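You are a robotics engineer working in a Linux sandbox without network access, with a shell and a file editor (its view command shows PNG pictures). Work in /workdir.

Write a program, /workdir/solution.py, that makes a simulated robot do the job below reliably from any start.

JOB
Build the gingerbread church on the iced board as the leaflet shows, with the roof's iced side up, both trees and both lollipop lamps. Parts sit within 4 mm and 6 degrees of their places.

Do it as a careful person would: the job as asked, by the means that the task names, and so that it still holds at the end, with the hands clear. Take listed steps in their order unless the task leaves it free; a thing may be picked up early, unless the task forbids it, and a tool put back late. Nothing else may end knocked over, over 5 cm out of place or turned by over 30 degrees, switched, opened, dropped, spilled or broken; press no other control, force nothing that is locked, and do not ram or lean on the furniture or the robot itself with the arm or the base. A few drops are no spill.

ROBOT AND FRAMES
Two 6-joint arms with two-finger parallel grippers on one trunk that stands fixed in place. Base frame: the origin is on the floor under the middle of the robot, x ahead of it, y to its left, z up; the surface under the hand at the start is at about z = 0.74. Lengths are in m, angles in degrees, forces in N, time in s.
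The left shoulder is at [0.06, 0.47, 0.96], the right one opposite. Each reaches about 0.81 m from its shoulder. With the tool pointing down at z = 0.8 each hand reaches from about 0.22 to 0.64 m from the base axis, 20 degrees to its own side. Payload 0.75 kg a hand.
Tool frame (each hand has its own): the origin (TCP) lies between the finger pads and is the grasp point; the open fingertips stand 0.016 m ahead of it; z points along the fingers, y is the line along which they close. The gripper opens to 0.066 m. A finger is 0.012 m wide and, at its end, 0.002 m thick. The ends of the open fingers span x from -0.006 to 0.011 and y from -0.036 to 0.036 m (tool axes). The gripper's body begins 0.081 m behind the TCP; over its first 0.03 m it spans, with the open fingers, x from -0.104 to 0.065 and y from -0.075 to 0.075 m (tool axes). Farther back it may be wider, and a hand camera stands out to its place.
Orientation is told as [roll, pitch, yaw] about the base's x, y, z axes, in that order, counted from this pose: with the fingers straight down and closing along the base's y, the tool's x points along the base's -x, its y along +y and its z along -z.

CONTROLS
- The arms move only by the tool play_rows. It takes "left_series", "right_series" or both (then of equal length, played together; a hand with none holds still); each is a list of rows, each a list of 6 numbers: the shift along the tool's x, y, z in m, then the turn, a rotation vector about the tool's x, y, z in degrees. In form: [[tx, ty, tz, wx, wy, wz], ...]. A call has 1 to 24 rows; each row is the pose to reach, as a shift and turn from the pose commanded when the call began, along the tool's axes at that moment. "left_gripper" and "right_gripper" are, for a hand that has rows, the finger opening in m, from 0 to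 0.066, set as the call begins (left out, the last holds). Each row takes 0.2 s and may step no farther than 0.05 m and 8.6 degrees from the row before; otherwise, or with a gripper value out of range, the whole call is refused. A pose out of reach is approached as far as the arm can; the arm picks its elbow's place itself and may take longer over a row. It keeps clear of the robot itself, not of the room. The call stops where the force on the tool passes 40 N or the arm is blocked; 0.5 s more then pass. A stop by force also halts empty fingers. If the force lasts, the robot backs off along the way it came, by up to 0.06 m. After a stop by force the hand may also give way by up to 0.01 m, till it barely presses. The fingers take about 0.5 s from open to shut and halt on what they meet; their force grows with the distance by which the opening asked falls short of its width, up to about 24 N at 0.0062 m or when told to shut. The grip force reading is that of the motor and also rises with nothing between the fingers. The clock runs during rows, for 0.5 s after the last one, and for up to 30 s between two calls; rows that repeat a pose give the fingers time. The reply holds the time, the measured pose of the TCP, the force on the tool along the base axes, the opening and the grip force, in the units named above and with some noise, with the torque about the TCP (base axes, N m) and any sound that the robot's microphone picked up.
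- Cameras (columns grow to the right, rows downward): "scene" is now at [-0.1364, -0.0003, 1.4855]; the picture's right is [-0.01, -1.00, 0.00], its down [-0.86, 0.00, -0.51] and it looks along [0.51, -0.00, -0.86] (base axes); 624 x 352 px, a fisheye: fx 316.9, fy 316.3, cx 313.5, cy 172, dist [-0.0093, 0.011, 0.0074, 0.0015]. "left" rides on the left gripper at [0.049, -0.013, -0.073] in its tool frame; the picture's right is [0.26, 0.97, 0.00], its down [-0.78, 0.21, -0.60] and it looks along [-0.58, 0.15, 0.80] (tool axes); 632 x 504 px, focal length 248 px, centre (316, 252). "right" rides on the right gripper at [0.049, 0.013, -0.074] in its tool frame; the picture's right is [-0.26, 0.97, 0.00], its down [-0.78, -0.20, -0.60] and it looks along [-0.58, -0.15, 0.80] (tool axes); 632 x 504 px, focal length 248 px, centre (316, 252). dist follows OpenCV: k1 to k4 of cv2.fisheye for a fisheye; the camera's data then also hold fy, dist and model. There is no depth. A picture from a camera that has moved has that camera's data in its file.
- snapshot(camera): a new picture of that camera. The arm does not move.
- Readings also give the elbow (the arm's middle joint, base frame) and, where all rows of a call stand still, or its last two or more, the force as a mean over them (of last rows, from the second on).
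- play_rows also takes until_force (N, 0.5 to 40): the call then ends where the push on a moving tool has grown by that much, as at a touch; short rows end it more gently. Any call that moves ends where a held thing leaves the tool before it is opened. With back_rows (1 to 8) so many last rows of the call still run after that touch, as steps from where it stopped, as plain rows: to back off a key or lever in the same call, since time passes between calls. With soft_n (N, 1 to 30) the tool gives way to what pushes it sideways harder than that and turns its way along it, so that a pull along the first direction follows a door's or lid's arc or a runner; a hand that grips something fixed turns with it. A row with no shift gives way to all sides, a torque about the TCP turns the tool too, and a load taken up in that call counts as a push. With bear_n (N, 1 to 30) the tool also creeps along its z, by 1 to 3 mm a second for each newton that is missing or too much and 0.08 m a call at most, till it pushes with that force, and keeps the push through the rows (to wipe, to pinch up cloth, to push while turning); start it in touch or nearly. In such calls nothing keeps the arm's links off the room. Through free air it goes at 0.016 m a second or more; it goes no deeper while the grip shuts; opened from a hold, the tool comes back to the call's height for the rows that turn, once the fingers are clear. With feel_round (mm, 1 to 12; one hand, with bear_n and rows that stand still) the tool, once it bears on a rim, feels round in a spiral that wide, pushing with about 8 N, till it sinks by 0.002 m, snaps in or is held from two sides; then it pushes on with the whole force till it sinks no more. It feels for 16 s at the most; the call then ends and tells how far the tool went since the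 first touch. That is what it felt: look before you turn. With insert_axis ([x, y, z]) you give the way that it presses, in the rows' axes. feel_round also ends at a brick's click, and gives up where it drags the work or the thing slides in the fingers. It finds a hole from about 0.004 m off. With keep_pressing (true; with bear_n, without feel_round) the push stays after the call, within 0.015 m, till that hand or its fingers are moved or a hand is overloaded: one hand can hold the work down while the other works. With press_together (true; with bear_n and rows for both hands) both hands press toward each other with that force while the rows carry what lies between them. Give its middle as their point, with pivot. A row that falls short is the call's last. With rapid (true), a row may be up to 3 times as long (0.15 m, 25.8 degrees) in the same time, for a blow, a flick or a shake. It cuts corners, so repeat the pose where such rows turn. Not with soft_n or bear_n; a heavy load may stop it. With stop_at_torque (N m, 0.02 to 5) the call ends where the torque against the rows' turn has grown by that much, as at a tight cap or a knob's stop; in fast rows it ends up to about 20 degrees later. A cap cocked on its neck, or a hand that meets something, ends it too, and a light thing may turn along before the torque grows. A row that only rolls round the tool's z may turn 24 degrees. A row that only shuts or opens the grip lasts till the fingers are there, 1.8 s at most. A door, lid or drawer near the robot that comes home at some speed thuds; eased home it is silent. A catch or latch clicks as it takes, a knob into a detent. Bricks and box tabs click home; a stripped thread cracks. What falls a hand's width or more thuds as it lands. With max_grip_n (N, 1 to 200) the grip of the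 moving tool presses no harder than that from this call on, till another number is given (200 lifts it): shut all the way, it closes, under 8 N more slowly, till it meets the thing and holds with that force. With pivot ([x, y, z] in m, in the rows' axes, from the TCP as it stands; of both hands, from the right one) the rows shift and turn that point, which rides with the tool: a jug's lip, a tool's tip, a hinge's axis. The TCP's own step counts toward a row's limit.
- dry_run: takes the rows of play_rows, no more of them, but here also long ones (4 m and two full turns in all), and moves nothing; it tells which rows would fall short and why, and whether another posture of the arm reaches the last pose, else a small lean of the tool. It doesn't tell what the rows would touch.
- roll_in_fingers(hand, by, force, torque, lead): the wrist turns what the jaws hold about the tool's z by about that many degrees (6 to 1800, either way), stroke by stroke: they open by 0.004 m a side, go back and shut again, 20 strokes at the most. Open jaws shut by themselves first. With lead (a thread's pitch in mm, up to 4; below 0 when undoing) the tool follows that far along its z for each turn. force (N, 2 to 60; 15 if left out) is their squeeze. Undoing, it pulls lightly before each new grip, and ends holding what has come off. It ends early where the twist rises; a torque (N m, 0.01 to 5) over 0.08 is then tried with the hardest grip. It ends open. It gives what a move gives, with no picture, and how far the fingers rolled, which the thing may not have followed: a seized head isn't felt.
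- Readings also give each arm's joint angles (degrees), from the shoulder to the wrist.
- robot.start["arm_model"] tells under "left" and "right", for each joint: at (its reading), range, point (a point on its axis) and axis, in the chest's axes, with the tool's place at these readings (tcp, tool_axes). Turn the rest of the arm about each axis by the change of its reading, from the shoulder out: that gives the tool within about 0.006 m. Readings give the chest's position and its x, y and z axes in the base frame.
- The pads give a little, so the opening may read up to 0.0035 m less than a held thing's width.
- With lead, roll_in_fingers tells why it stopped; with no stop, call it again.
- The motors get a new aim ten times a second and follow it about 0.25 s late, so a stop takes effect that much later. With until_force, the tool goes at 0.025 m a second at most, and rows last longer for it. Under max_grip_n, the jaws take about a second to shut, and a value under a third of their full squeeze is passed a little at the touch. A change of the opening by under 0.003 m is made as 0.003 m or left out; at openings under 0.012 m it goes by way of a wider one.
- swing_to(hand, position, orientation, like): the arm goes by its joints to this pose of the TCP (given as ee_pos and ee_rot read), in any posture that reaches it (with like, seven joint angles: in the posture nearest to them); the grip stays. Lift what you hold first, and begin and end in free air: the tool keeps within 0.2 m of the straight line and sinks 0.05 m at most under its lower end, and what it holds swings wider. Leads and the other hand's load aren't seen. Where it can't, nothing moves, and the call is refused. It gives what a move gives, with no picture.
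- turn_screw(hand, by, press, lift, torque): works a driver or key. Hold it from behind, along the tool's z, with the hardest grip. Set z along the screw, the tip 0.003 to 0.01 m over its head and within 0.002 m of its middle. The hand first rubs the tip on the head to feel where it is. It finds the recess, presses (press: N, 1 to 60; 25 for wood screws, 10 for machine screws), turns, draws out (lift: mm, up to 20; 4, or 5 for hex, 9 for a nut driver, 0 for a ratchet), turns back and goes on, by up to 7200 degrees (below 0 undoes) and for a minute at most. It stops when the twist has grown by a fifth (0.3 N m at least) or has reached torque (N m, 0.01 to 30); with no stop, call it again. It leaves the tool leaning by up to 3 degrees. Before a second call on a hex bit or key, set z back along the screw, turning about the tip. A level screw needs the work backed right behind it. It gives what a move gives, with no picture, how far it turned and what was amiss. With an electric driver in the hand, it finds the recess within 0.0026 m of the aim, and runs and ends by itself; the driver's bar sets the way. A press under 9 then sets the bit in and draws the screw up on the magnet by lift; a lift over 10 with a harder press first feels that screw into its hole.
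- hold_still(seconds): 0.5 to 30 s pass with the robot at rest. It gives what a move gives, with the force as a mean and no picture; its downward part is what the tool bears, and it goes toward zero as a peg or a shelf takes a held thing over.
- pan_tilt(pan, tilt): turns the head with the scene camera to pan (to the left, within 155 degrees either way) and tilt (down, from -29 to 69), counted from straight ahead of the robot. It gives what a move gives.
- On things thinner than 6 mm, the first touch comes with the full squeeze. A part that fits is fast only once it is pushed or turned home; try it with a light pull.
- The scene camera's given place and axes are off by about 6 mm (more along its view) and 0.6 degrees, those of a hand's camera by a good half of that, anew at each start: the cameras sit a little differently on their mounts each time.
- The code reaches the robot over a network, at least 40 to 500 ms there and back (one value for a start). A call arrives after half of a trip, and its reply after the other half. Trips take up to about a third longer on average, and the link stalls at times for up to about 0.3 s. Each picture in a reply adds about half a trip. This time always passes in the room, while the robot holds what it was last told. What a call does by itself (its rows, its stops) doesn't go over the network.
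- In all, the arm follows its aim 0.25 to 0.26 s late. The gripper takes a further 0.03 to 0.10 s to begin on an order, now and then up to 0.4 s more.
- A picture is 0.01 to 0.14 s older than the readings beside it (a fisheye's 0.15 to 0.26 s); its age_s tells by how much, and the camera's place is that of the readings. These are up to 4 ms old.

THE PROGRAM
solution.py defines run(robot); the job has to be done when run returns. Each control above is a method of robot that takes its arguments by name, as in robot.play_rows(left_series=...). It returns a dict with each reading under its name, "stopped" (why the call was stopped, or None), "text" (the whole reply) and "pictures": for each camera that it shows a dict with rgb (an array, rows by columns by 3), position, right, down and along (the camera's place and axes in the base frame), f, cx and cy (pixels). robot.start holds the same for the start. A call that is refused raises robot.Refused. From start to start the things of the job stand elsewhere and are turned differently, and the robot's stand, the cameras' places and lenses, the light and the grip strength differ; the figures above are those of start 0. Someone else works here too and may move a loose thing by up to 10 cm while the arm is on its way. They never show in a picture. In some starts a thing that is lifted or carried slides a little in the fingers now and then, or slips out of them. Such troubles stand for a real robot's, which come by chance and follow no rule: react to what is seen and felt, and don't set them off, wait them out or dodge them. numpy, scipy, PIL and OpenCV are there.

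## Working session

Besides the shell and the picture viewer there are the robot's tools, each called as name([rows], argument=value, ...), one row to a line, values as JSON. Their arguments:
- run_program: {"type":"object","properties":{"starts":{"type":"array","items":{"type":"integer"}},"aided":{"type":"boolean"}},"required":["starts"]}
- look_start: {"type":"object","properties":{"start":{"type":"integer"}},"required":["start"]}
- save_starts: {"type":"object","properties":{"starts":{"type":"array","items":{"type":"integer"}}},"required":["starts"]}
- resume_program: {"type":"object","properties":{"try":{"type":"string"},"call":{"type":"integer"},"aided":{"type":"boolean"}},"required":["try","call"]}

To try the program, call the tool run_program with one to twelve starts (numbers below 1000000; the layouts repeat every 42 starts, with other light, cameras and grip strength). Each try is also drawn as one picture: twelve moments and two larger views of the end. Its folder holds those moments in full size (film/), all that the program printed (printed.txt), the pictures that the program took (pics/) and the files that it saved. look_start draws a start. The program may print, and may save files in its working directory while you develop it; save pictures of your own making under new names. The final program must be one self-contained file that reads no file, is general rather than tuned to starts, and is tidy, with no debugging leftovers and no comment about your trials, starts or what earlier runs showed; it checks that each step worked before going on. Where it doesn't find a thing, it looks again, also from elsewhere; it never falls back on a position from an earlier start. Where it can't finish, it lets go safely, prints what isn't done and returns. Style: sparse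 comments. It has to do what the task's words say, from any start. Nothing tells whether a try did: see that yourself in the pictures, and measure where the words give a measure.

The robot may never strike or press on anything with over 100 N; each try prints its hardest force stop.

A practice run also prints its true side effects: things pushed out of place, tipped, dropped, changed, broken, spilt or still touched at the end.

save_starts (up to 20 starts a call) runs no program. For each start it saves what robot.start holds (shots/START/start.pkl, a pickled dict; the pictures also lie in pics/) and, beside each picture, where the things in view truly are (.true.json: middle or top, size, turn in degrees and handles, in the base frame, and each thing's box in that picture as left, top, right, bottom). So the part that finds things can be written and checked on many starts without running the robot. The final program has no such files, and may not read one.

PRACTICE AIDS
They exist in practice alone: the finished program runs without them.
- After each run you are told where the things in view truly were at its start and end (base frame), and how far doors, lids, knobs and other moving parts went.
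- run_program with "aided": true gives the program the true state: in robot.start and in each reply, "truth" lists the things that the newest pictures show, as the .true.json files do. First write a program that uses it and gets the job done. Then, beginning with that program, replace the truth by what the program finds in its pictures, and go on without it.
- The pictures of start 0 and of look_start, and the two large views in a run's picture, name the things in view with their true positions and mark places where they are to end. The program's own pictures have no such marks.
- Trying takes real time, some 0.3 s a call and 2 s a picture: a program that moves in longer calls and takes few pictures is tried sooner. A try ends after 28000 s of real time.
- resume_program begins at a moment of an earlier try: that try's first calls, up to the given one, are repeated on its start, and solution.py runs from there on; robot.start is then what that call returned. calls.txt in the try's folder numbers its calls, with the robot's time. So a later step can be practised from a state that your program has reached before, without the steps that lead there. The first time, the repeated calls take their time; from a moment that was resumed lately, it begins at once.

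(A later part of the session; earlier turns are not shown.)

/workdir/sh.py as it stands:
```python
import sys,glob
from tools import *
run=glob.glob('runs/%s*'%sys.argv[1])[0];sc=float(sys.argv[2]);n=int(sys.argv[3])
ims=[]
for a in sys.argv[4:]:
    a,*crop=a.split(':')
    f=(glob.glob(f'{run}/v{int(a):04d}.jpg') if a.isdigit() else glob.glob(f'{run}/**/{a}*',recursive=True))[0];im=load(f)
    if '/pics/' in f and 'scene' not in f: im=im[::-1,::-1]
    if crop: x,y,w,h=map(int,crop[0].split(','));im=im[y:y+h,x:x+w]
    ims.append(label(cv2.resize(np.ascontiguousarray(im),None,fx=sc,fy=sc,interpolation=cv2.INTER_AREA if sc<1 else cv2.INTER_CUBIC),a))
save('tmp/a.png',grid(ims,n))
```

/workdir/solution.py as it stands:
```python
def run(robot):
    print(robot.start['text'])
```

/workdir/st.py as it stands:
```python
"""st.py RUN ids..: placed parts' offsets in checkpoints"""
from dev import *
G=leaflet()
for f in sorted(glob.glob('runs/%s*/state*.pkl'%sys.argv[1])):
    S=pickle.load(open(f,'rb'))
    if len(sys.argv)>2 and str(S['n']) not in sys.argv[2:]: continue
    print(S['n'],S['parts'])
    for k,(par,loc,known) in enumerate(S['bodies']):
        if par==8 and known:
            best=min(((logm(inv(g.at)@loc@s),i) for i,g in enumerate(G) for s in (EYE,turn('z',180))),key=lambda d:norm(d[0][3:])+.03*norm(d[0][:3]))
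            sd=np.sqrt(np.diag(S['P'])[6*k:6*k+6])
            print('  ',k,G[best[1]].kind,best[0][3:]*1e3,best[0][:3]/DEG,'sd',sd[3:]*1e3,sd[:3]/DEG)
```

```bash
cd /workdir && cat src/j_work.py; cat dbg.py; cat lg.sh; cat mk.py
```

```text
# ---------------------------------------------------------------- the work

GENTLE, FULL, DOUBTFUL = 8, 200, 2


class Builder(Planner):
    """Finds the parts, carries each to its place and checks it there."""

    def __init__(self, robot):
        super().__init__(robot)
        self.goals, self.confirmed = leaflet(), None

    def find_from_above(self, body):
        for pan, tilt in ((0, 52), (0, 42), (25, 55), (-25, 55)):
            self.robot.pan_tilt(pan=pan, tilt=tilt)
            if self.find_big(self.picture('scene', self.head), body):
                return
        raise Failed('the %s was not found' % body.kind)

    def overview(self, hand, spot, bodies, error, distance=260):
        """A picture from high up, searched for the parts that are missing."""
        picture = self.watch(hand, spot, bodies, error, (distance - 20, distance + 20), elevations=(45, 88), room=28)
        for part in self.parts if picture else ():
            if not part.known:
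                self.hunt(part, picture, hand.camera)

    def survey(self):
        for hand in self.hands:
            self.anchor(hand, self.home(hand))
        for body in (*self.trays, self.board):
            self.find_from_above(body)
        self.leaflet_anchor = self.trays[0].pose
        for hand, tray, e in zip(self.hands, self.trays, (1, -1)):
            calibration = np.eye(len(self.world.P))[np.r_[hand.joints.slot, hand.camera.slot]]
            calibration *= np.repeat([300, 100, 1 / MM], [6, 3, 3])[:, None]
            stops = [(tray, (-50, e * 100, 30), 290), (tray, (-190, e * 30, 20), 260), (tray, (-190, e * 170, 20), 260)]
            for body, spot, distance in stops + [(self.board, (0, 0, 0), 260)] * 3:
                bodies = [b for b in self.things if body in (b, b.parent)]
                self.overview(hand, apply(body.pose, np.array(spot) * MM), bodies, calibration, distance)
            self.park(hand)
        self.surveyed = True

    def free_hand_near(self, spot):
        return min((hand for hand in self.hands if not hand.held), key=lambda hand: norm(SHOULDER[hand.side] - spot))

    def confirm(self, body, views=3, tolerance=1.3):
        """Looks from a few sides; returns whether the body is where it is thought to be."""
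        hand, fits = self.free_hand_near(body.middle), []
        for _ in range(views):
            error = self.error_rows(body, [hand.camera], moved(EYE, body.middle), [20, 20, 20])
            error *= np.r_[norm(np.cross(body.pose[:3, 2], np.eye(3))), 1, 1, 1][:, None] if body.kind in BARRELS else 1
            if self.watch(hand, body.middle, [body], error, suspects=[body]) and body.seen > 20:
                fits.append(body.fit)
                if body.fit > World.GOOD and self.uncertainty(error) < tolerance:
                    break
        self.park(hand)
        body.strikes, self.confirmed = 0, body
        if body.parent is self.board:
            return not fits or max(fits) > World.FAIR + 0.05
        return len(fits) > 0 and np.mean(fits[-2:]) > World.GOOD - 0.05

    def lose(self, part):
        self.world.attach(part, None, part.pose, spread(0, 0))
        part.known = False
        for goal in self.goals:
            goal.part = None if goal.part is part else goal.part

    def search(self, part):
        """Looks over the table, first where the part was last."""
        last = np.r_[part.middle[:2], TABLE]
        spots = [np.array([x, y, TABLE]) for x in (0.3, 0.45, 0.6) for y in np.arange(-0.5, 0.7, 0.16)]
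        for spot in ([last, last] if last[0] > 0.1 else []) + sorted(spots, key=lambda spot: norm(spot - last)):
            hand = self.free_hand_near(spot)
            self.park(self.other(hand))
            self.overview(hand, spot, [self.board], np.zeros((1, len(self.world.P))), 240)
            if part.known and self.confirm(part):
                return
            part.known = False
        raise Failed('a %s was not found' % part.kind)

    def draw_board_near(self):
        """Slides the board toward the robot by a lamp socket, so that both arms reach all of it."""
        board, T = self.board, self.board.pose
        front = apply(T, board.shape.corners)[:, 0].min()
        way = min(T[0, 3] - 0.35, front - (self.leaflet_anchor[0, 3] - 0.28)) / MM
        others = Obstacles(self.world.placed([b for b in self.things if board in (b, b.parent)]))
        way = next((d - 5 for d in np.arange(5, way, 5) if others.clearance(board.shape.skin, shift(-d) @ T) < 6), way)
        if way < 25:
            return
        G = np.array([shift(u, FRONT_V, 7) @ spin @ turn('y', tilt) @ DOWN @ shift(-3, 0, -12)
                      for u in LAMP_U for spin in SPINS for tilt in (-30, -15, 0, 15, 30)])
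        stage = Stage(self.hands, T[None], norm(G[:, :3, 3]) / (40 * MM) + 8 * G[:, 2, 2], G, [34] * len(G), [34] * len(G), 0,
                      self.obstacles())
        best = stage.settle(np.array([reach_cost(hand, np.array([T @ G, shift(-way) @ T @ G])) for hand in self.hands]))
        if best:
            hand = self.hands[best[0]]
            self.close_on(hand, board, G[best[1]], 18)
            before = hand.tool.pose
            self.line(hand, shift(-way) @ before, 8)
            after = moved(board.pose, (hand.tool.pose - before)[:3, 3] * [1, 1, 0])
            self.world.attach(board, None, after, level(5, 2, 0.3, 0.5), moved(EYE, hand.tool.pose[:3, 3]))
            self.let_go(hand, 40)
            self.look(hand, [board])
            board.strikes = DOUBTFUL if board.fit < World.GOOD else 0
            self.park(hand)

    def close_on(self, hand, body, G, width):
        before, around = body.pose @ G @ shift(z=-BACK_OFF), self.obstacles([body], [self.other(hand)])
        narrow = max((opened(body.kind, width, room) for room in (ROOM_TO_GRASP, 12, ROOM_TO_LET_GO)),
                     key=lambda w: w / 10 + around.clearance(gripper_skin(w), body.pose @ G, 4))
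        obstacles = self.obstacles(arms=[self.other(hand)])
        free = [w for w in (Hand.WIDE, 45) if obstacles.clearance(hand.skin(hand.solve(before)[0], w)) > 10]
        self.go(hand, before, max(free + [narrow]))
        expected = body.middle
        self.look(hand, [body] * (self.other(hand).held is not body))
        unlike, self.confirmed = body.seen > 25 and body.fit < World.FAIR and body is not self.confirmed, None
        if unlike or norm(body.middle - expected) > 6 * MM:
            body.strikes = DOUBTFUL
            raise Failed('the %s is not where it was' % body.kind)
        self.grip(hand, narrow)
        for _ in range(3):
            self.line(hand, body.pose @ G @ shift(z=-22))
            self.line(hand, body.pose @ G, 6)
            if apart(hand.tool.pose, body.pose @ G)[0] < 3:
                break
        fragile = body.kind == 'spire' or width > 25
        self.grip(hand, 0, 8 if fragile else 4, max_grip_n=GENTLE if fragile else FULL)
        if not max(width - 6, 0.5) < hand.opening < width + 2:
            self.let_go(hand, narrow)
            self.world.loosen(body, spread(3, 4) if body in self.parts else level(3, 4))
            body.strikes = DOUBTFUL
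            raise Failed('the fingers missed the ' + body.kind)

    def take(self, hand, part, G, width):
        self.close_on(hand, part, G, width)
        slid = expm(logm(inv(part.pose @ G) @ hand.tool.pose) * [0, 1, 0, 1, 0, 1])
        self.world.attach(part, hand.tool, hand.tool.pose @ inv(G @ slid), spread((1, 2, 1), (1, 0.3, 1)), hand.tool.pose)
        hand.held, hand.width = part, width

    def let_go(self, hand, opening):
        self.follow(hand, [hand.q])
        self.grip(hand, opening, 3)
        hand.held = None
        self.line(hand, hand.tool.pose @ shift(z=-BACK_OFF), 7)

    def measure_held(self, hand, against, focus, tolerance, keep_clear=()):
        """Looks at the held part with the other hand until its pose is known well enough."""
        part, watcher = hand.held, self.other(hand)
        self.world.loosen(part, spread((0.5, 3, 0.5), (1.5, 0.1, 1.5)), hand.tool.pose)
        spin = 0 if part.kind in BARRELS else part.shape.radius / MM / 2
        error = self.error_rows(part, against, moved(part.pose, focus - part.pose[:3, 3]), [20, 20, spin])
        bodies = [part] + [b for b in against if b.shape]
        for _ in range(3):
            seen = self.watch(watcher, focus, bodies, error, suspects=bodies, extra=keep_clear)
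            fits = {b: b.fit for b in bodies if b.seen > 25 and seen}
            if min(fits.values(), default=0) > World.FAIR and self.uncertainty(error) < tolerance:
                return
        if min(fits.values(), default=1) < World.FAIR:
            raise Failed('things do not look as expected around the held ' + part.kind)

    def carry(self, part, goal):
        """Brings the part above its place. Returns the hand and the pose, relative to the target, to let go at."""
        hand = next((hand for hand in self.hands if hand.held is part), None)
        if not hand:
            (hand, G, width, _), *_ = self.plan(part, goal)[0]
            self.take(hand, part, G, width)
            self.line(hand, shift(z=40) @ hand.tool.pose, 7)
        for _ in range(6):
            holds, release = self.plan(part, goal)
            planned, other = inv(part.local), self.other(hand)
            if len(holds) > 1:
                _, G, width, at = holds[1]
                self.go(hand, at @ planned)
                self.measure_held(hand, [other.camera], part.middle, 1.5)
            else:
                T = goal.target(self.board) @ release @ planned
                self.go(hand, shift(z=goal.hover) @ T)
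                self.look(hand, [self.board])
                self.measure_held(hand, [g.part for g in goal.supports] or [self.board], part.pose[:3, 3] - [0, 0, 10 * MM], 0.9,
                                  gripper(T, Hand.WIDE) + gripper(T @ shift(z=-BACK_OFF), Hand.WIDE))
            mm, degrees = apart(planned, inv(part.local))
            if mm > 4 or degrees > 7:
                self.park(other)
            elif len(holds) == 1:
                return hand, release
            else:
                self.take(other, part, G, width)
                self.let_go(hand, opened(part.kind, hand.width, ROOM_TO_GRASP))
                self.park(hand)
                hand = other
        raise Failed('the %s never came to lie well in a hand' % part.kind)

    def seat(self, goal, hand, release):
        part, watcher, world = hand.held, self.other(hand), self.world

        def tool_at(lift):
            return shift(z=lift) @ goal.target(self.board, lift) @ release @ inv(part.local)

        for start, end in goal.gates:
            for _ in range(10):
                self.line(hand, tool_at(start), 6)
                self.line(hand, tool_at(end - 2), 4)
                if (hand.tool.pose - tool_at(0))[2, 3] < (end + 2) * MM:
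                    break
                world.loosen(part, spread((0.3, 1.5, 0.3), (0.5, 0.1, 0.5)), hand.tool.pose)
                world.loosen(self.board, level(0.1, 0.4))
                self.line(hand, tool_at(start), 6)
                for support in goal.supports:
                    world.loosen(support.part, spread(0.4, 0.3))
                for looker in (watcher, hand):
                    self.look(looker, [part] * (looker is watcher))
            else:
                self.line(hand, tool_at(goal.hover), 5)
                raise Failed('the %s does not go in' % part.kind)
        if goal.gates[-1][1] > 1:
            self.line(hand, tool_at(-1.5), 5)
        self.leave(goal, hand)

    def leave(self, goal, hand):
        """Lets go of the part in its place and looks at what it and its supports do."""
        part, world, supports = hand.held, self.world, [g.part for g in goal.supports]
        world.attach(part, self.board, goal.target(self.board), spread(1.5, 1.2))
        goal.part = part
        self.let_go(hand, opened(part.kind, hand.width, ROOM_TO_LET_GO))
        world.loosen(self.board, level(0.1, 0.3))
        for support in supports:
            world.loosen(support, spread((1.5, 0.4, 0.4), 0.4))
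        fits = []
        for looker in (self.other(hand), hand):
            self.look(looker, [part, *supports])
            fits += [part.fit] if part.seen > 25 else []
        if min(fits, default=0) < World.GOOD - 0.05 or goal.miss() > 0.7:
            part.strikes = DOUBTFUL

    def straighten(self, goal):
        """Takes hold of a part that stands a little off, and sets it right."""
        part, (G, widths, costs) = goal.part, grasps(goal.kind)
        goal.nudges += 1
        openings = [opened(goal.kind, w, ROOM_TO_LET_GO) for w in widths]
        stage = Stage(self.hands, part.pose @ symmetries(goal.kind), costs, G, widths, openings, 3, self.obstacles([part]))
        if best := stage.settle(0):
            hand = self.hands[best[0]]
            self.take(hand, part, inv(part.pose) @ stage.chosen[best] @ G[best[1]], widths[best[1]])
            self.line(hand, shift(z=-1.5) @ self.board.pose @ goal.at @ inv(part.local), 3)
            self.leave(goal, hand)

    def tidy_up(self):
        """Parks the arms and has another look at all that is in doubt."""
        for hand in self.hands:
            if hand.held and hand.opening < max(hand.width - 7, 0.5):
                self.lose(hand.held)
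                hand.held = None
        for hand in sorted(self.hands, key=lambda hand: bool(hand.held)):
            self.park(hand)
        for body in self.things:
            if body.known and body.strikes >= DOUBTFUL and body not in [hand.held for hand in self.hands] and not self.confirm(body):
                if body in self.parts:
                    self.lose(body)
                else:
                    self.find_from_above(body)
                    self.confirm(body)
        for goal in self.goals:
            if goal.part and (goal.part.parent is not self.board or goal.miss() > 3):
                goal.part = None

    def install(self, goal):
        spare = [p for p in self.parts if p.kind == goal.kind and p not in [g.part for g in self.goals]]
        held = [hand.held for hand in self.hands]
        spare.sort(key=lambda p: (p not in held, not p.known, norm(p.middle - self.board.middle)))
        part = spare[0 if spare[0] in held else goal.setbacks // 2 % len(spare)]
        if not part.known:
            goal.setbacks += 2
            self.search(part)
            goal.setbacks -= 2
        elif not part.parent and not self.confirm(part):
            self.lose(part)
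            raise Failed('the %s is not where it was' % part.kind)
        self.seat(goal, *self.carry(part, goal))

    def build(self):
        self.survey()
        self.draw_board_near()
        goal = self.goals[0]
        while goal.setbacks < 6:
            try:
                self.tidy_up()
                busy = any(hand.held for hand in self.hands)
                askew = [g for g in self.goals if g.part and g.miss() > 0.7 and g.nudges < 2 and not busy]
                empty = [g for g in self.goals if not g.part]
                if not askew + empty:
                    return
                goal = (askew + empty)[0]
                (self.straighten if askew else self.install)(goal)
            except Failed as problem:
                goal.setbacks += 1
                print('Trying again:', problem)
        raise Failed('the %s could not be put in its place' % goal.kind)


def run(robot):
    Builder(robot).build()
import pickle, time, traceback, base64, zlib, sys
LOG = open('log.txt', 'w')
STOP_AFTER, STATE, SKIP = 99, None, ()
#OPTIONS
np.set_printoptions(suppress=True, linewidth=220, precision=2)


class Tap:
    def __init__(s, robot):
        s.robot, s.start, s.Refused, s.n, s.truth, s.clock, s.t0 = robot, robot.start, robot.Refused, 0, [], 0, time.time()

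    def __getattr__(s, name):
        def call(**k):
            s.n += 1
            r = getattr(s.robot, name)(**k)
            s.truth, s.clock = r.get('truth', s.truth) if name == 'snapshot' else s.truth, r.get('clock', s.clock)
            if r['stopped'] or 'sound' in r or 'out of reach' in r['text']:
                say('!!', name, r['stopped'], r.get('sound'), [l for l in r['text'].split('\n') if not l.startswith(('left_', 'right_', 'chest', 'head', 'clock', 'left joints', 'right joints'))], r['left_ee_pos'], r['right_ee_pos'])
            return r
        return call


def say(*a):
    print('%4d %5.0f %4.0f' % (TAP.n, TAP.clock, time.time() - TAP.t0), *a, file=LOG, flush=True)


def six(T):
    d = logm(T)
    return '[%5.1f %5.1f %5.1f mm %5.1f %5.1f %5.1f deg]' % (*d[3:] / MM, *d[:3] / DEG)


def traced(name, show):
    inner = getattr(Builder, name)

    def outer(s, *a, **k):
        t = time.time()
        try:
            r = inner(s, *a, **k)
        except Failed as e:
            say('FAILED in', name, e)
            raise
        text = show(s, r, *a, **k)
        if text:
            say(name, text, '(%.1fs)' % (time.time() - t) if time.time() - t > 4 else '')
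        return r
    setattr(Builder, name, outer)


def show_look(s, picture, hand, *a, **k):
    if picture is None:
        return 'REJECTED %.2f' % s.world.agreement()
    seen = [b for b in s.things if b.seen]
    found = s.world.outlines(picture, hand.camera, seen, 3)
    im = cv2.resize(np.clip(picture.rgb, 0, 255).astype(np.uint8), None, fx=2, fy=2, interpolation=cv2.INTER_CUBIC)
    for o in found.values():
        for p, w in zip(o.pixels, o.match(np.zeros(len(o.hue)), 0.9)[1]):
            cv2.circle(im, tuple(((p * 2 + .5) * 16).round().astype(int)), 14, (0, 255, 255) if w > .4 else (255, 0, 255), -1, cv2.LINE_AA, 4)
    cv2.imwrite('v%04d.jpg' % TAP.n, im[::-1, ::-1, ::-1], [cv2.IMWRITE_JPEG_QUALITY, 80])
    short = lambda b: ''.join(w[:2] for w in b.kind.split()) + str(s.things.index(b))
    return hand.side[0] + ' ' + ' '.join('%s:%.0f/%d' % (short(b), 100 * b.fit, b.seen) for b in seen)


def true_error(s, b):
    d = [np.array(t['centre']) - b.middle for t in TAP.truth if t['name'].split()[-1] == b.kind.split()[-1]]
    return min(d, key=norm) / MM if d else None


def checkpoint(s):
    W, ix = s.world, lambda b: None if b is None else s.world.bodies.index(b)
    state = dict(n=TAP.n, P=W.P, bodies=[(ix(b.parent), b.local, b.known) for b in W.bodies], parts=[ix(g.part) for g in ALL_GOALS],
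                 hands=[({k: v for k, v in vars(h).items() if isinstance(v, (np.ndarray, int, float))}, ix(h.held), h.joints.q) for h in s.hands],
                 own={k: v for k, v in vars(s).items() if k in ('gains', 'leaflet_anchor', 'surveyed')},
                 start={**{k: v for k, v in TAP.start.items() if '_ee_' in k}, 'pictures': {c: {**p, 'rgb': p['rgb'].shape} if not isinstance(p['rgb'], tuple) else p for c, p in TAP.start['pictures'].items()}})
    for p in state['start']['pictures'].values():
        p['rgb'] = p['rgb'] if isinstance(p['rgb'], tuple) else p['rgb'].shape
    pickle.dump(state, open('state%04d.pkl' % TAP.n, 'wb'))
    say('checkpoint', TAP.n)


def restore(s, state):
    W = s.world
    W.P, TAP.n = state['P'], state['n']
    for b, (parent, local, known) in zip(W.bodies, state['bodies']):
        b.parent, b.local, b.known = None if parent is None else W.bodies[parent], local, known
    for g, k in zip(ALL_GOALS, state['parts']):
        g.part = None if k is None else W.bodies[k]
    for h, (values, held, q) in zip(s.hands, state['hands']):
        vars(h).update({k: v for k, v in values.items() if np.shape(v) == np.shape(getattr(h, k))})
        h.held, h.joints.q = None if held is None else W.bodies[held], q
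    vars(s).update(state['own'])


def show_line(s, ok, hand, T, *a, **k):
    e = pose((hand.tool.pose @ inv(T))[:3, :3], (hand.tool.pose - T)[:3, 3])
    extra = ''
    if hand.held and getattr(s, 'now', None):
        goal, release = s.now
        want = goal.target(s.board, 0)
        got = hand.held.pose @ inv(release)
        B = s.board.pose
        extra = 'part ' + six(pose(B[:3, :3].T @ got[:3, :3] @ want[:3, :3].T @ B[:3, :3], B[:3, :3].T @ (got - want)[:3, 3]))
    return '%s off %s f %s %s' % (hand.side[0], six(e), np.array(s.reply[hand.side + '_ft_force']), extra)


inner_seat, inner_install = Builder.seat, Builder.install


def seat(s, goal, hand, release):
    s.now = goal, release
    try:
        return inner_seat(s, goal, hand, release)
    finally:
        s.now = None


def install(s, goal):
    k = ALL_GOALS.index(goal)
    if k >= STOP_AFTER:
        raise SystemExit
    checkpoint(s)
    say('=====', k, goal.kind)
    inner_install(s, goal)
    if goal.part:
        say('placed', k, goal.kind, six(inv(goal.at) @ goal.part.local), 'true-est', true_error(s, goal.part))


Builder.seat, Builder.install = seat, install
traced('look', show_look)
traced('line', show_line)
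traced('grip', lambda s, r, hand, opening, *a, **k: '%s %s -> %.1f' % (hand.side[0], opening, hand.opening))
traced('hunt', lambda s, r, b, *a, **k: '%s %s %.2f %s %s' % (b.kind, b.middle.round(3) * 1000, b.fit, b.pose[:3, 2], true_error(s, b)) if r else '')
traced('plan', lambda s, r, part, goal: ' > '.join('%s %s dir %s' % (h.side[0], (G[:3, 3] / MM).round(0), G[:3, 2]) for h, G, w, at in r[0]) + ' release ' + six(r[1]))
traced('take', lambda s, r, hand, part, G, w: '%s %s' % (part.kind, six(inv(G) @ inv(part.local))))
traced('survey', lambda s, r: ' '.join('\n   %s %s %s' % (h.side, h.joints.local / DEG, six(inv(h.mount) @ h.camera.local)) for h in s.hands) + ' '.join('\n   %s %s %s' % (b.kind, b.known, b.middle.round(4) * 1000) for b in [s.board] + s.parts[-4:]))
traced('confirm', lambda s, r, b, *a, **k: '%s %s true-est %s' % (b.kind, r, true_error(s, b)))
traced('straighten', lambda s, r, g: '%s %s' % (g.kind, six(inv(g.at) @ g.part.local)))
traced('anchor', lambda s, r, h, q: '%s adrift %s off %s' % (h.side, h.adrift, (h.joints.q - q) / DEG))
traced('lose', lambda s, r, b: b.kind)
traced('search', lambda s, r, b: b.kind)
traced('measure_held', lambda s, r, hand, *a, **k: '%s in hand %s true-est %s' % (hand.held.kind, six(inv(hand.held.local)), true_error(s, hand.held)))
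traced('carry', lambda s, r, *a: '')
traced('close_on', lambda s, r, *a: '')
traced('uncertainty', lambda s, r, e: '%.2f' % r)
traced('draw_board_near', lambda s, r: '%s %.1f' % (s.board.pose[:3, 3] * 1000, heading(s.board.pose)))


inner_follow, MOVES = Motion.follow, []


def follow(s, hand, path, *a, **k):
    q0 = hand.joints.q.copy()
    inner_follow(s, hand, path, *a, **k)
    MOVES.append((TAP.n, hand.side, q0, np.array(path) - hand.joints.local, hand.command.copy(), hand.joints.q.copy(), hand.held and hand.held.kind))


Motion.follow = follow


def run(robot):
    global TAP, ALL_GOALS
    TAP = Tap(robot)
    state = STATE and pickle.loads(zlib.decompress(base64.b64decode(STATE)))
    if state:
        TAP.start = {**state['start'], 'pictures': {c: {**p, 'rgb': np.zeros(p['rgb'], np.uint8)} for c, p in state['start']['pictures'].items()}}
    builder = Builder(TAP)
    ALL_GOALS = list(builder.goals)
    builder.goals = [g for k, g in enumerate(ALL_GOALS) if k not in SKIP]
    try:
        if state:
            restore(builder, state)
            builder.survey = builder.draw_board_near = lambda: None
        builder.build()
    except SystemExit:
        pass
    except Exception:
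        say(traceback.format_exc())
        print(traceback.format_exc()[-600:])
    pickle.dump(MOVES, open('moves.pkl', 'wb'))
    say('end', [h.joints.local / DEG for h in builder.hands])
    print('calls', TAP.n, 'real %.0f s' % (time.time() - TAP.t0), 'cpu %.0f' % time.process_time())
#!/bin/bash
# lg.sh RUN from to : compact log
awk -v a=${2:-0} -v b=${3:-99999} '$1>=a && $1<=b' runs/$1*/log.txt | sed -E 's/ +/ /g; s/ (bo0|letr1|ritr2):[0-9]+\/[0-9]+//2g; s/^ ?([0-9]+) [0-9]+ [0-9]+/\1/; s/\[ /[/g' | cut -c1-${W:-170}
"""mk.py [stop=N] [state=runs/X/stateNNNN.pkl] [skip=1,2] [extra=file]: builds solution.py with the debug layer."""
import glob,sys,base64,zlib
o=dict(a.split('=') for a in sys.argv[1:]);t=''
if 'stop' in o: t+='STOP_AFTER = %s\n'%o['stop']
if 'skip' in o: t+='SKIP = (%s,)\n'%o['skip']
if 'state' in o: t+='STATE = %r\n'%base64.b64encode(zlib.compress(open(o['state'],'rb').read())).decode()
src=''.join(open(f).read() for f in sorted(glob.glob('/workdir/src/*.py')))+'\n\n'+open('/workdir/dbg.py').read().replace('#OPTIONS\n',t)
if 'extra' in o: src+='\n\n'+open(o['extra']).read()
open('/workdir/solution.py','w').write(src);compile(src,'solution.py','exec')
```

```bash
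cd /workdir && ls runs/029*/ | head -30; ls runs/029*/film; W=150 ./lg.sh 029 0 2000 | grep -E "=====|placed|FAILED|!!|confirm|straighten|lose|search|plan" | cut -c1-170; python3 st.py 029 | tail -25
```

```text
calls.txt
film
film.png
log.txt
moves.pkl
pics
printed.txt
solution.py
state0418.pkl
state0446.pkl
state0507.pkl
state0530.pkl
state0606.pkl
state0640.pkl
state0701.pkl
state0748.pkl
state0813.pkl
v0420.jpg
v0428.jpg
v0431.jpg
v0433.jpg
v0436.jpg
v0442.jpg
v0443.jpg
v0448.jpg
v0451.jpg
v0459.jpg
v0461.jpg
v0465.jpg
v0466.jpg
00_667s.png
01_741s.png
02_829s.png
03_923s.png
04_1032s.png
05_1146s.png
06_1343s.png
07_1501s.png
08_1670s.png
09_1854s.png
10_2057s.png
11_2234s.png
418 ===== 11 candy cane
418 plan l [-7. 0. 8.] dir [0.87 -0. -0.5 ] release [-6.0 0.0 0.0 mm 180.0 -0.0 0.0 deg] (8.8s)
425 plan l [-7. 0. 8.] dir [0.87 -0. -0.5 ] release [-6.0 0.0 0.0 mm 180.0 -0.0 0.0 deg] 
443 placed 11 candy cane [-1.1 -0.5 0.8 mm -0.3 -1.3 0.0 deg] true-est None
446 ===== 12 spire
449 confirm spire True true-est None 
449 plan r [-0. 1. 77.] dir [0. 0.71 -0.71] release [0.0 0.0 0.0 mm -0.0 0.0 45.0 deg] 
456 plan r [0. 2. 76.] dir [0. 0.71 -0.71] release [0.0 0.0 0.0 mm -0.0 0.0 45.0 deg] 
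473 placed 12 spire [-0.8 2.3 1.3 mm -0.2 -0.2 -0.4 deg] true-est None
478 confirm spire True true-est None (4.2s)
490 straighten cap [1.6 0.4 0.3 mm -0.2 -0.2 0.4 deg] (12.3s)
503 straighten spire [2.3 1.0 1.5 mm 0.1 -0.3 -0.0 deg] (12.0s)
507 confirm spire True true-est None (4.7s)
507 ===== 13 cross
507 plan r [9. -0. 27.] dir [-0.87 0. -0.5 ] release [0.0 0.0 0.0 mm 0.0 -0.0 0.0 deg] 
515 plan r [8. -0. 28.] dir [-0.87 0. -0.5 ] release [0.0 0.0 0.0 mm -0.0 0.0 -0.0 deg] 
528 placed 13 cross [1.7 0.4 1.1 mm -0.2 -0.0 -0.5 deg] true-est None
530 ===== 14 lower tree half
530 plan r [6. 0. 49.] dir [0.26 -0. -0.97] release [0.0 0.0 0.0 mm -0.0 -0.0 -180.0 deg] 
538 plan r [5. -0. 48.] dir [0.26 -0. -0.97] release [0.0 0.0 0.0 mm -0.0 -0.0 180.0 deg] 
563 placed 14 lower tree half [5.4 -2.3 -3.6 mm -1.7 -6.0 -0.1 deg] true-est [-4.03 -2.4 7.74]
572 confirm nave wall True true-est [-4.65 -3.86 0.33] (11.3s)
585 straighten lower tree half [6.0 1.9 -0.9 mm 1.8 -7.5 -2.3 deg] (17.2s)
590 confirm lower tree half True true-est [-4.72 -3.66 1.37] (5.9s)
602 straighten lower tree half [-0.6 1.1 -0.6 mm 0.7 0.2 -0.3 deg] (14.0s)
606 confirm nave wall True true-est [-4.5 -4.11 0.25] (6.3s)
606 ===== 15 lower tree half
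606 plan r [6. -0. 49.] dir [0.26 0. -0.97] release [0.0 0.0 0.0 mm 0.0 -0.0 -180.0 deg] 
614 plan r [7. 0. 48.] dir [0.26 -0. -0.97] release [0.0 0.0 0.0 mm 0.0 0.0 180.0 deg] 
631 placed 15 lower tree half [0.5 -0.4 0.1 mm -0.3 -0.0 0.3 deg] true-est [-4.86 -3.15 0.06]
637 confirm gable True true-est [-4.68 -4.03 0.89] (4.4s)
640 confirm lower tower wall True true-est [-3.93 -4.15 -0.41] (4.8s)
640 ===== 16 lollipop
643 confirm lollipop True true-est [-59.16 34.74 -4.02] 
643 plan l [-11. -0. 65.] dir [0.71 -0. -0.71] release [0.0 0.0 0.0 mm 0.0 -0.0 150.0 deg] 
651 plan l [-10. -0. 65.] dir [0.71 0. -0.71] release [0.0 0.0 0.0 mm 0.0 -0.0 150.0 deg] 
663 placed 16 lollipop [-3.5 -2.2 -1.3 mm 6.7 -2.4 -0.0 deg] true-est [-22.93 402.49 -37.09]
669 confirm lollipop True true-est [-23.45 402.94 -37.73] (4.9s)
681 straighten lollipop [1.4 1.4 -1.7 mm -2.9 2.0 -0.0 deg] (12.0s)
685 confirm lollipop True true-est [-32.16 407.36 -38.18] (4.9s)
697 straighten lollipop [0.4 3.0 -0.2 mm -6.7 0.7 -0.0 deg] (12.5s)
701 confirm lollipop True true-est [-35.96 405.52 -38.01] (4.7s)
701 ===== 17 lollipop
704 confirm lollipop True true-est [-1.2 -3.3 -0.06] 
704 plan l [-9. -0. 67.] dir [0.87 -0. -0.5 ] release [0.0 0.0 0.0 mm -0.0 0.0 -30.0 deg] 
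711 plan l [-9. -0. 66.] dir [0.86 -0. -0.5 ] release [0.0 0.0 0.0 mm -0.0 0.0 -30.0 deg] 
724 placed 17 lollipop [-0.3 0.3 -0.3 mm -6.9 -5.0 -0.1 deg] true-est [-4.27 -3.64 -0.16]
731 confirm lollipop True true-est [-4.42 -3.67 -0.13] 
733 FAILED in close_on the lollipop is not where it was
733 FAILED in take the lollipop is not where it was
733 FAILED in straighten the lollipop is not where it was
740 confirm lollipop True true-est [-4.5 -3.45 -0.09] (11.0s)
742 FAILED in close_on the lollipop is not where it was
742 FAILED in take the lollipop is not where it was
742 FAILED in straighten the lollipop is not where it was
748 confirm lollipop True true-est [-4.27 -3.42 0.33] (9.1s)
748 ===== 18 upper tree half
748 plan r [18. -0. 34.] dir [-0.26 0. -0.97] release [0.0 0.0 0.0 mm 0.0 0.0 180.0 deg] 
755 plan r [16. -0. 32.] dir [-0.27 0. -0.96] > l [-22. -0. 10.] dir [1. 0. 0.] > r [-2. -0. 69.] dir [-0.26 0. -0.97] release [-0.0 -0.0 16.0 mm -0.0
769 plan l [-23. -0. 11.] dir [1. 0. -0.] > r [-2. -0. 69.] dir [-0.26 0. -0.97] release [0.0 -0.0 16.0 mm -0.0 0.0 -180.0 deg] 
785 plan r [-1. -0. 69.] dir [-0.25 0. -0.97] release [0.0 -0.0 16.0 mm -0.0 -0.0 180.0 deg] 
805 placed 18 upper tree half [-0.7 0.3 -0.3 mm -0.2 0.3 0.5 deg] true-est [-4.31 -4.36 0.34]
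813 confirm upper tree half True true-est [-4.21 -4.18 0.51] (6.3s)
813 ===== 19 upper tree half
813 plan r [18. -0. 34.] dir [-0.26 0. -0.97] release [0.0 0.0 0.0 mm -0.0 0.0 180.0 deg] 
820 plan r [17. -0. 35.] dir [-0.26 0. -0.96] release [0.0 0.0 0.0 mm -0.0 0.0 180.0 deg] 
836 placed 19 upper tree half [-1.2 -2.0 -0.5 mm -0.3 -0.2 0.4 deg] true-est [-4.72 -2.59 0.67]
   26 cross [2.23 0.57 1.48] [ 0.05 -0.12 -0.68] sd [0.23 0.24 0.15] [0.4  0.37 0.45]
   27 cap [1.47 0.82 0.65] [ 0.07 -0.2   0.63] sd [0.08 0.11 0.08] [0.1  0.1  0.12]
   28 spire [2.17 0.66 1.4 ] [-0.13  0.02  0.09] sd [0.15 0.15 0.14] [0.14 0.15 1.35]
   29 lollipop [-0.05 -1.22 -0.54] [-9.27 -4.42  4.35] sd [0.46 0.39 0.3 ] [0.39 0.46 4.65]
   30 lollipop [ 0.1   0.32 -0.4 ] [-9.8   1.33  0.06] sd [0.18 0.23 0.11] [0.24 0.19 1.46]
813 [13, 14, 11, 12, 18, 19, 20, 21, 15, 16, 27, 17, 28, 26, 22, 23, 30, 29, 24, None]
   11 nave wall [ 0.72  0.58 -0.4 ] [ 0.02 -0.01 -0.72] sd [0.09 0.09 0.12] [0.1  0.09 0.06]
   12 nave wall [ 0.82  0.18 -0.39] [ 0.48  0.01 -0.58] sd [0.08 0.08 0.1 ] [0.1  0.09 0.06]
   13 gable [ 0.5  -0.47 -0.42] [-0.    0.09 -0.11] sd [0.11 0.12 0.15] [0.1  0.11 0.09]
   14 gable [ 0.21  0.91 -0.96] [1.01 0.12 0.4 ] sd [0.13 0.22 0.17] [0.24 0.12 0.1 ]
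   15 roof panel [-0.24  0.14  0.39] [-0.03  0.09 -0.29] sd [0.09 0.09 0.12] [0.09 0.08 0.06]
   16 roof panel [0.06 1.32 0.7 ] [ 0.39  0.14 -0.07] sd [0.06 0.09 0.06] [0.11 0.05 0.05]
   17 candy cane [-1.25 -0.25  1.98] [-0.13 -0.16 -0.03] sd [0.09 0.1  0.1 ] [0.06 0.07 1.43]
   18 lower tower wall [ 0.55  0.25 -0.26] [ 0.07 -0.18  0.92] sd [0.15 0.14 0.12] [0.06 0.1  0.22]
   19 lower tower wall [ 0.89 -1.14 -0.34] [-0.39 -0.01 -0.21] sd [0.12 0.12 0.11] [0.08 0.08 0.14]
   20 upper tower wall [-0.28  1.17 -0.37] [ 0.44  0.04 -2.19] sd [0.13 0.19 0.14] [0.11 0.08 0.18]
   21 upper tower wall [-0.08  2.63 -0.47] [ 1.01  0.05 -2.1 ] sd [0.08 0.08 0.09] [0.07 0.06 0.12]
   22 lower tree half [-0.23  0.48 -0.71] [0.06 0.08 0.78] sd [0.22 0.24 0.24] [0.3  0.27 0.36]
   23 lower tree half [ 0.53 -0.34 -0.47] [0.06 0.14 0.  ] sd [0.16 0.11 0.14] [0.14 0.18 0.17]
   24 upper tree half [-0.76 -0.09 -0.49] [-0.4   0.32 -0.75] sd [0.21 0.38 0.31] [0.47 0.27 0.68]
   26 cross [2.28 0.65 1.5 ] [ 0.05 -0.12 -0.67] sd [0.22 0.23 0.15] [0.4  0.36 0.44]
   27 cap [1.49 0.87 0.66] [ 0.07 -0.2   0.64] sd [0.08 0.1  0.08] [0.1  0.09 0.12]
   28 spire [2.21 0.73 1.42] [-0.14  0.02  0.16] sd [0.15 0.14 0.14] [0.14 0.14 1.33]
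   29 lollipop [-0.01 -1.19 -0.41] [-9.34 -4.66  3.56] sd [0.21 0.19 0.13] [0.19 0.2  3.98]
   30 lollipop [-0.33 -0.35 -0.33] [-10.42   1.77  -0.07] sd [0.13 0.16 0.09] [0.16 0.14 1.45]
```

View /workdir/runs/029_start0/film.png

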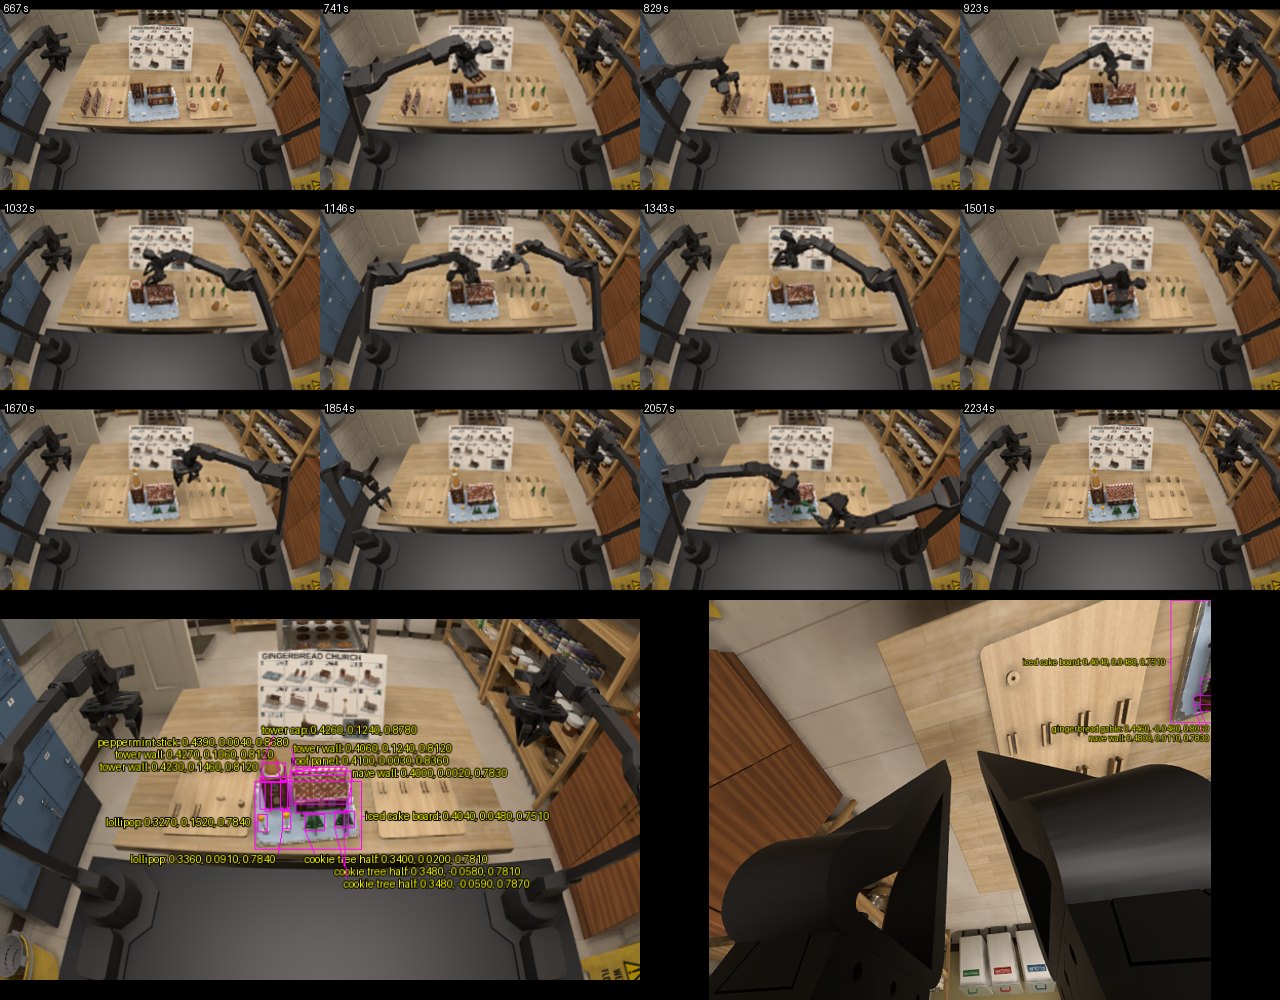

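```bash
cd /workdir && W=170 ./lg.sh 029 538 606
```

```text
538 line r off [-1.0 0.2 -0.0 mm 0.1 0.1 0.2 deg] f [0.2 0.2 -3.7] 
538 plan r [5. -0. 48.] dir [0.26 -0. -0.97] release [0.0 0.0 0.0 mm -0.0 -0.0 180.0 deg] 
542 look r bo0:52/111 nawa4:19/31 ga5:56/28 ropa8:64/34 lotowa10:51/12 uptowa13:36/20 lotrha14:62/53 
545 look l bo0:44/173 nawa4:14/25 ga5:49/60 ga6:14/23 ropa8:32/19 lotrha14:41/82 
545 uncertainty 1.13 
549 look l bo0:59/246 nawa4:23/119 ga5:55/85 ropa8:46/93 lotowa10:56/137 lotowa11:45/155 uptowa12:87/56 uptowa13:53/176 lotrha14:32/95 ca19:48/59 
551 look l bo0:57/212 nawa4:33/105 ga5:59/74 ga6:13/25 ropa8:40/140 caca9:66/56 lotowa10:60/164 lotowa11:47/180 uptowa12:74/78 uptowa13:55/148 lotrha14:48/74 cr18:73/75 c
551 uncertainty 0.84 
551 measure_held lower tree half in hand [4.2 0.1 47.8 mm 178.4 -0.4 23.8 deg] true-est [-4.33 -3.25 0.25] (31.0s)
552 line r off [-0.4 -2.1 -2.1 mm -0.3 0.2 -0.0 deg] f [-0.5 0.3 0.1] part [2.3 -0.8 8.9 mm -0.2 -0.3 -0.0 deg] 
553 line r off [-1.0 1.9 4.6 mm -0.0 0.2 0.1 deg] f [-4.5 -5.8 5.3] part [-2.1 -0.9 2.6 mm -0.2 0.0 0.1 deg] 
554 line r off [0.7 -0.1 -0.1 mm 0.1 -0.0 0.0 deg] f [4.3 8.2 -2.9] part [0.1 0.7 10.9 mm 0.0 0.1 0.0 deg] 
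555 look l bo0:61/199 nawa4:38/105 ga5:58/70 ga6:18/14 ropa8:39/136 caca9:66/50 lotowa10:63/162 lotowa11:50/181 uptowa12:76/80 uptowa13:58/148 lotrha14:40/82 cr18:74/71 c
556 look r bo0:58/113 nawa4:31/32 ga5:57/36 ropa8:72/29 lotrha14:34/54 
557 line r off [0.8 -0.2 0.7 mm -0.2 0.0 0.0 deg] f [4.6 9.5 -2.9] part [0.5 0.8 11.7 mm -0.1 -0.2 0.0 deg] 
558 line r off [-0.5 -0.8 3.6 mm 0.1 0.0 -0.2 deg] f [-1. -4.1 7.5] part [0.7 -0.6 1.6 mm -0.0 0.1 -0.2 deg] 
560 grip r 15 -> 14.8 
561 line r off [0.9 -0.7 -0.5 mm -0.0 -0.1 0.0 deg] f [5.4 6.6 -2.4] 
562 look l bo0:67/190 nawa4:34/101 ga5:61/70 ga6:20/26 ropa8:39/142 caca9:66/55 lotowa10:58/161 lotowa11:47/177 uptowa12:74/83 uptowa13:57/150 lotrha14:62/122 cr18:74/68 
563 look r bo0:44/190 nawa4:18/30 ga5:61/51 ropa8:74/38 lotowa10:59/12 lotrha14:55/98 
563 placed 14 lower tree half [5.4 -2.3 -3.6 mm -1.7 -6.0 -0.1 deg] true-est [-4.03 -2.4 7.74]
568 look l bo0:67/165 nawa4:41/58 ga5:67/44 ga6:55/44 ropa7:84/12 ropa8:75/133 caca9:55/133 lotowa10:58/127 uptowa12:68/50 uptowa13:58/75 lotrha14:65/130 ca19:70/120 sp20
570 look l bo0:59/159 nawa4:54/53 ga5:62/44 ropa8:70/114 caca9:67/98 lotowa10:51/131 lotowa11:67/145 uptowa13:46/60 lotrha14:58/120 ca19:73/88 
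570 uncertainty 0.32 
572 confirm nave wall True true-est [-4.65 -3.86 0.33] (11.3s)
575 look l bo0:61/259 nawa4:25/61 ga5:59/46 ga6:50/58 ropa8:71/114 lotowa10:61/101 uptowa12:60/64 uptowa13:60/110 lotrha14:41/119 lotrha15:81/119 
576 grip l 22 -> 23.0 
577 line l off [-0.4 -0.2 0.6 mm -0.1 0.2 0.0 deg] f [-0.1 -0.3 2.4] 
578 line l off [0.9 -0.1 -0.8 mm -0.0 0.0 0.1 deg] f [1.2 -1.3 2. ] 
579 grip l 0 -> 4.9 
579 take lower tree half [0.2 -0.0 1.1 mm 0.0 0.2 0.0 deg] (9.2s)
580 line l off [0.4 -3.6 6.5 mm -0.8 -0.1 0.2 deg] f [-5.5 7.6 4.4] 
582 grip l 15 -> 14.8 
583 line l off [-0.0 -0.4 0.9 mm 0.0 0.2 0.1 deg] f [-5.9 9.9 0.1] 
584 look r 
585 look l bo0:52/170 nawa4:44/34 ga5:69/54 ropa8:58/63 lotowa10:62/120 lotowa11:13/12 uptowa12:37/32 uptowa13:55/107 lotrha14:54/90 lotrha15:77/60 
585 straighten lower tree half [6.0 1.9 -0.9 mm 1.8 -7.5 -2.3 deg] (17.2s)
589 look l bo0:73/234 nawa4:57/41 ga5:59/76 ropa8:57/174 caca9:59/72 lotowa10:54/82 lotowa11:40/22 uptowa12:70/28 uptowa13:58/122 lotrha14:67/154 ca19:70/49 sp20:66/41 
589 uncertainty 0.87 
590 confirm lower tree half True true-est [-4.72 -3.66 1.37] (5.9s)
592 look r bo0:41/244 nawa4:16/63 ga5:50/71 ga6:15/47 ropa8:50/63 lotowa10:59/101 lotowa11:66/149 uptowa13:54/19 lotrha14:35/135 ca19:64/70 
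593 grip r 22 -> 22.5 
594 line r off [0.2 -0.9 0.7 mm -0.1 -0.2 -0.1 deg] f [0.5 0. 2.1] 
595 line r off [0.6 0.3 0.6 mm 0.1 0.0 -0.0 deg] f [-3.9 -5.9 1.7] 
596 grip r 0 -> 4.9 
596 take lower tree half [-1.5 0.0 -0.6 mm -0.0 -0.2 0.0 deg] (7.1s)
597 line r off [0.8 0.1 0.5 mm -0.1 -0.2 0.1 deg] f [5.2 7.2 -3. ] 
599 grip r 15 -> 14.8 
600 line r off [-0.1 1.0 1.1 mm 0.1 -0.2 0.1 deg] f [3.9 6.8 -3.4] 
601 look l 
602 look r bo0:37/163 nawa4:8/60 ga5:11/15 ga6:21/18 ropa8:49/39 lotrha14:48/124 
602 straighten lower tree half [-0.6 1.1 -0.6 mm 0.7 0.2 -0.3 deg] (14.0s)
605 look l bo0:64/191 nawa4:59/60 ga5:59/57 ropa8:66/125 caca9:58/72 lotowa10:60/86 lotowa11:63/157 uptowa13:68/53 lotrha14:64/145 ca19:74/62 
605 uncertainty 0.76 
606 confirm nave wall True true-est [-4.5 -4.11 0.25] (6.3s)
606 checkpoint 606
606 ===== 15 lower tree half
606 plan r [6. -0. 49.] dir [0.26 0. -0.97] release [0.0 0.0 0.0 mm 0.0 -0.0 -180.0 deg] 
```

```bash
cd /workdir && python3 sh.py 029 0.6 2 545 549 551 562 && ls runs/029*/v08*
```

```text
runs/029_start0/v0804.jpg
runs/029_start0/v0805.jpg
runs/029_start0/v0811.jpg
runs/029_start0/v0815.jpg
runs/029_start0/v0823.jpg
runs/029_start0/v0826.jpg
runs/029_start0/v0835.jpg
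runs/029_start0/v0836.jpg
```

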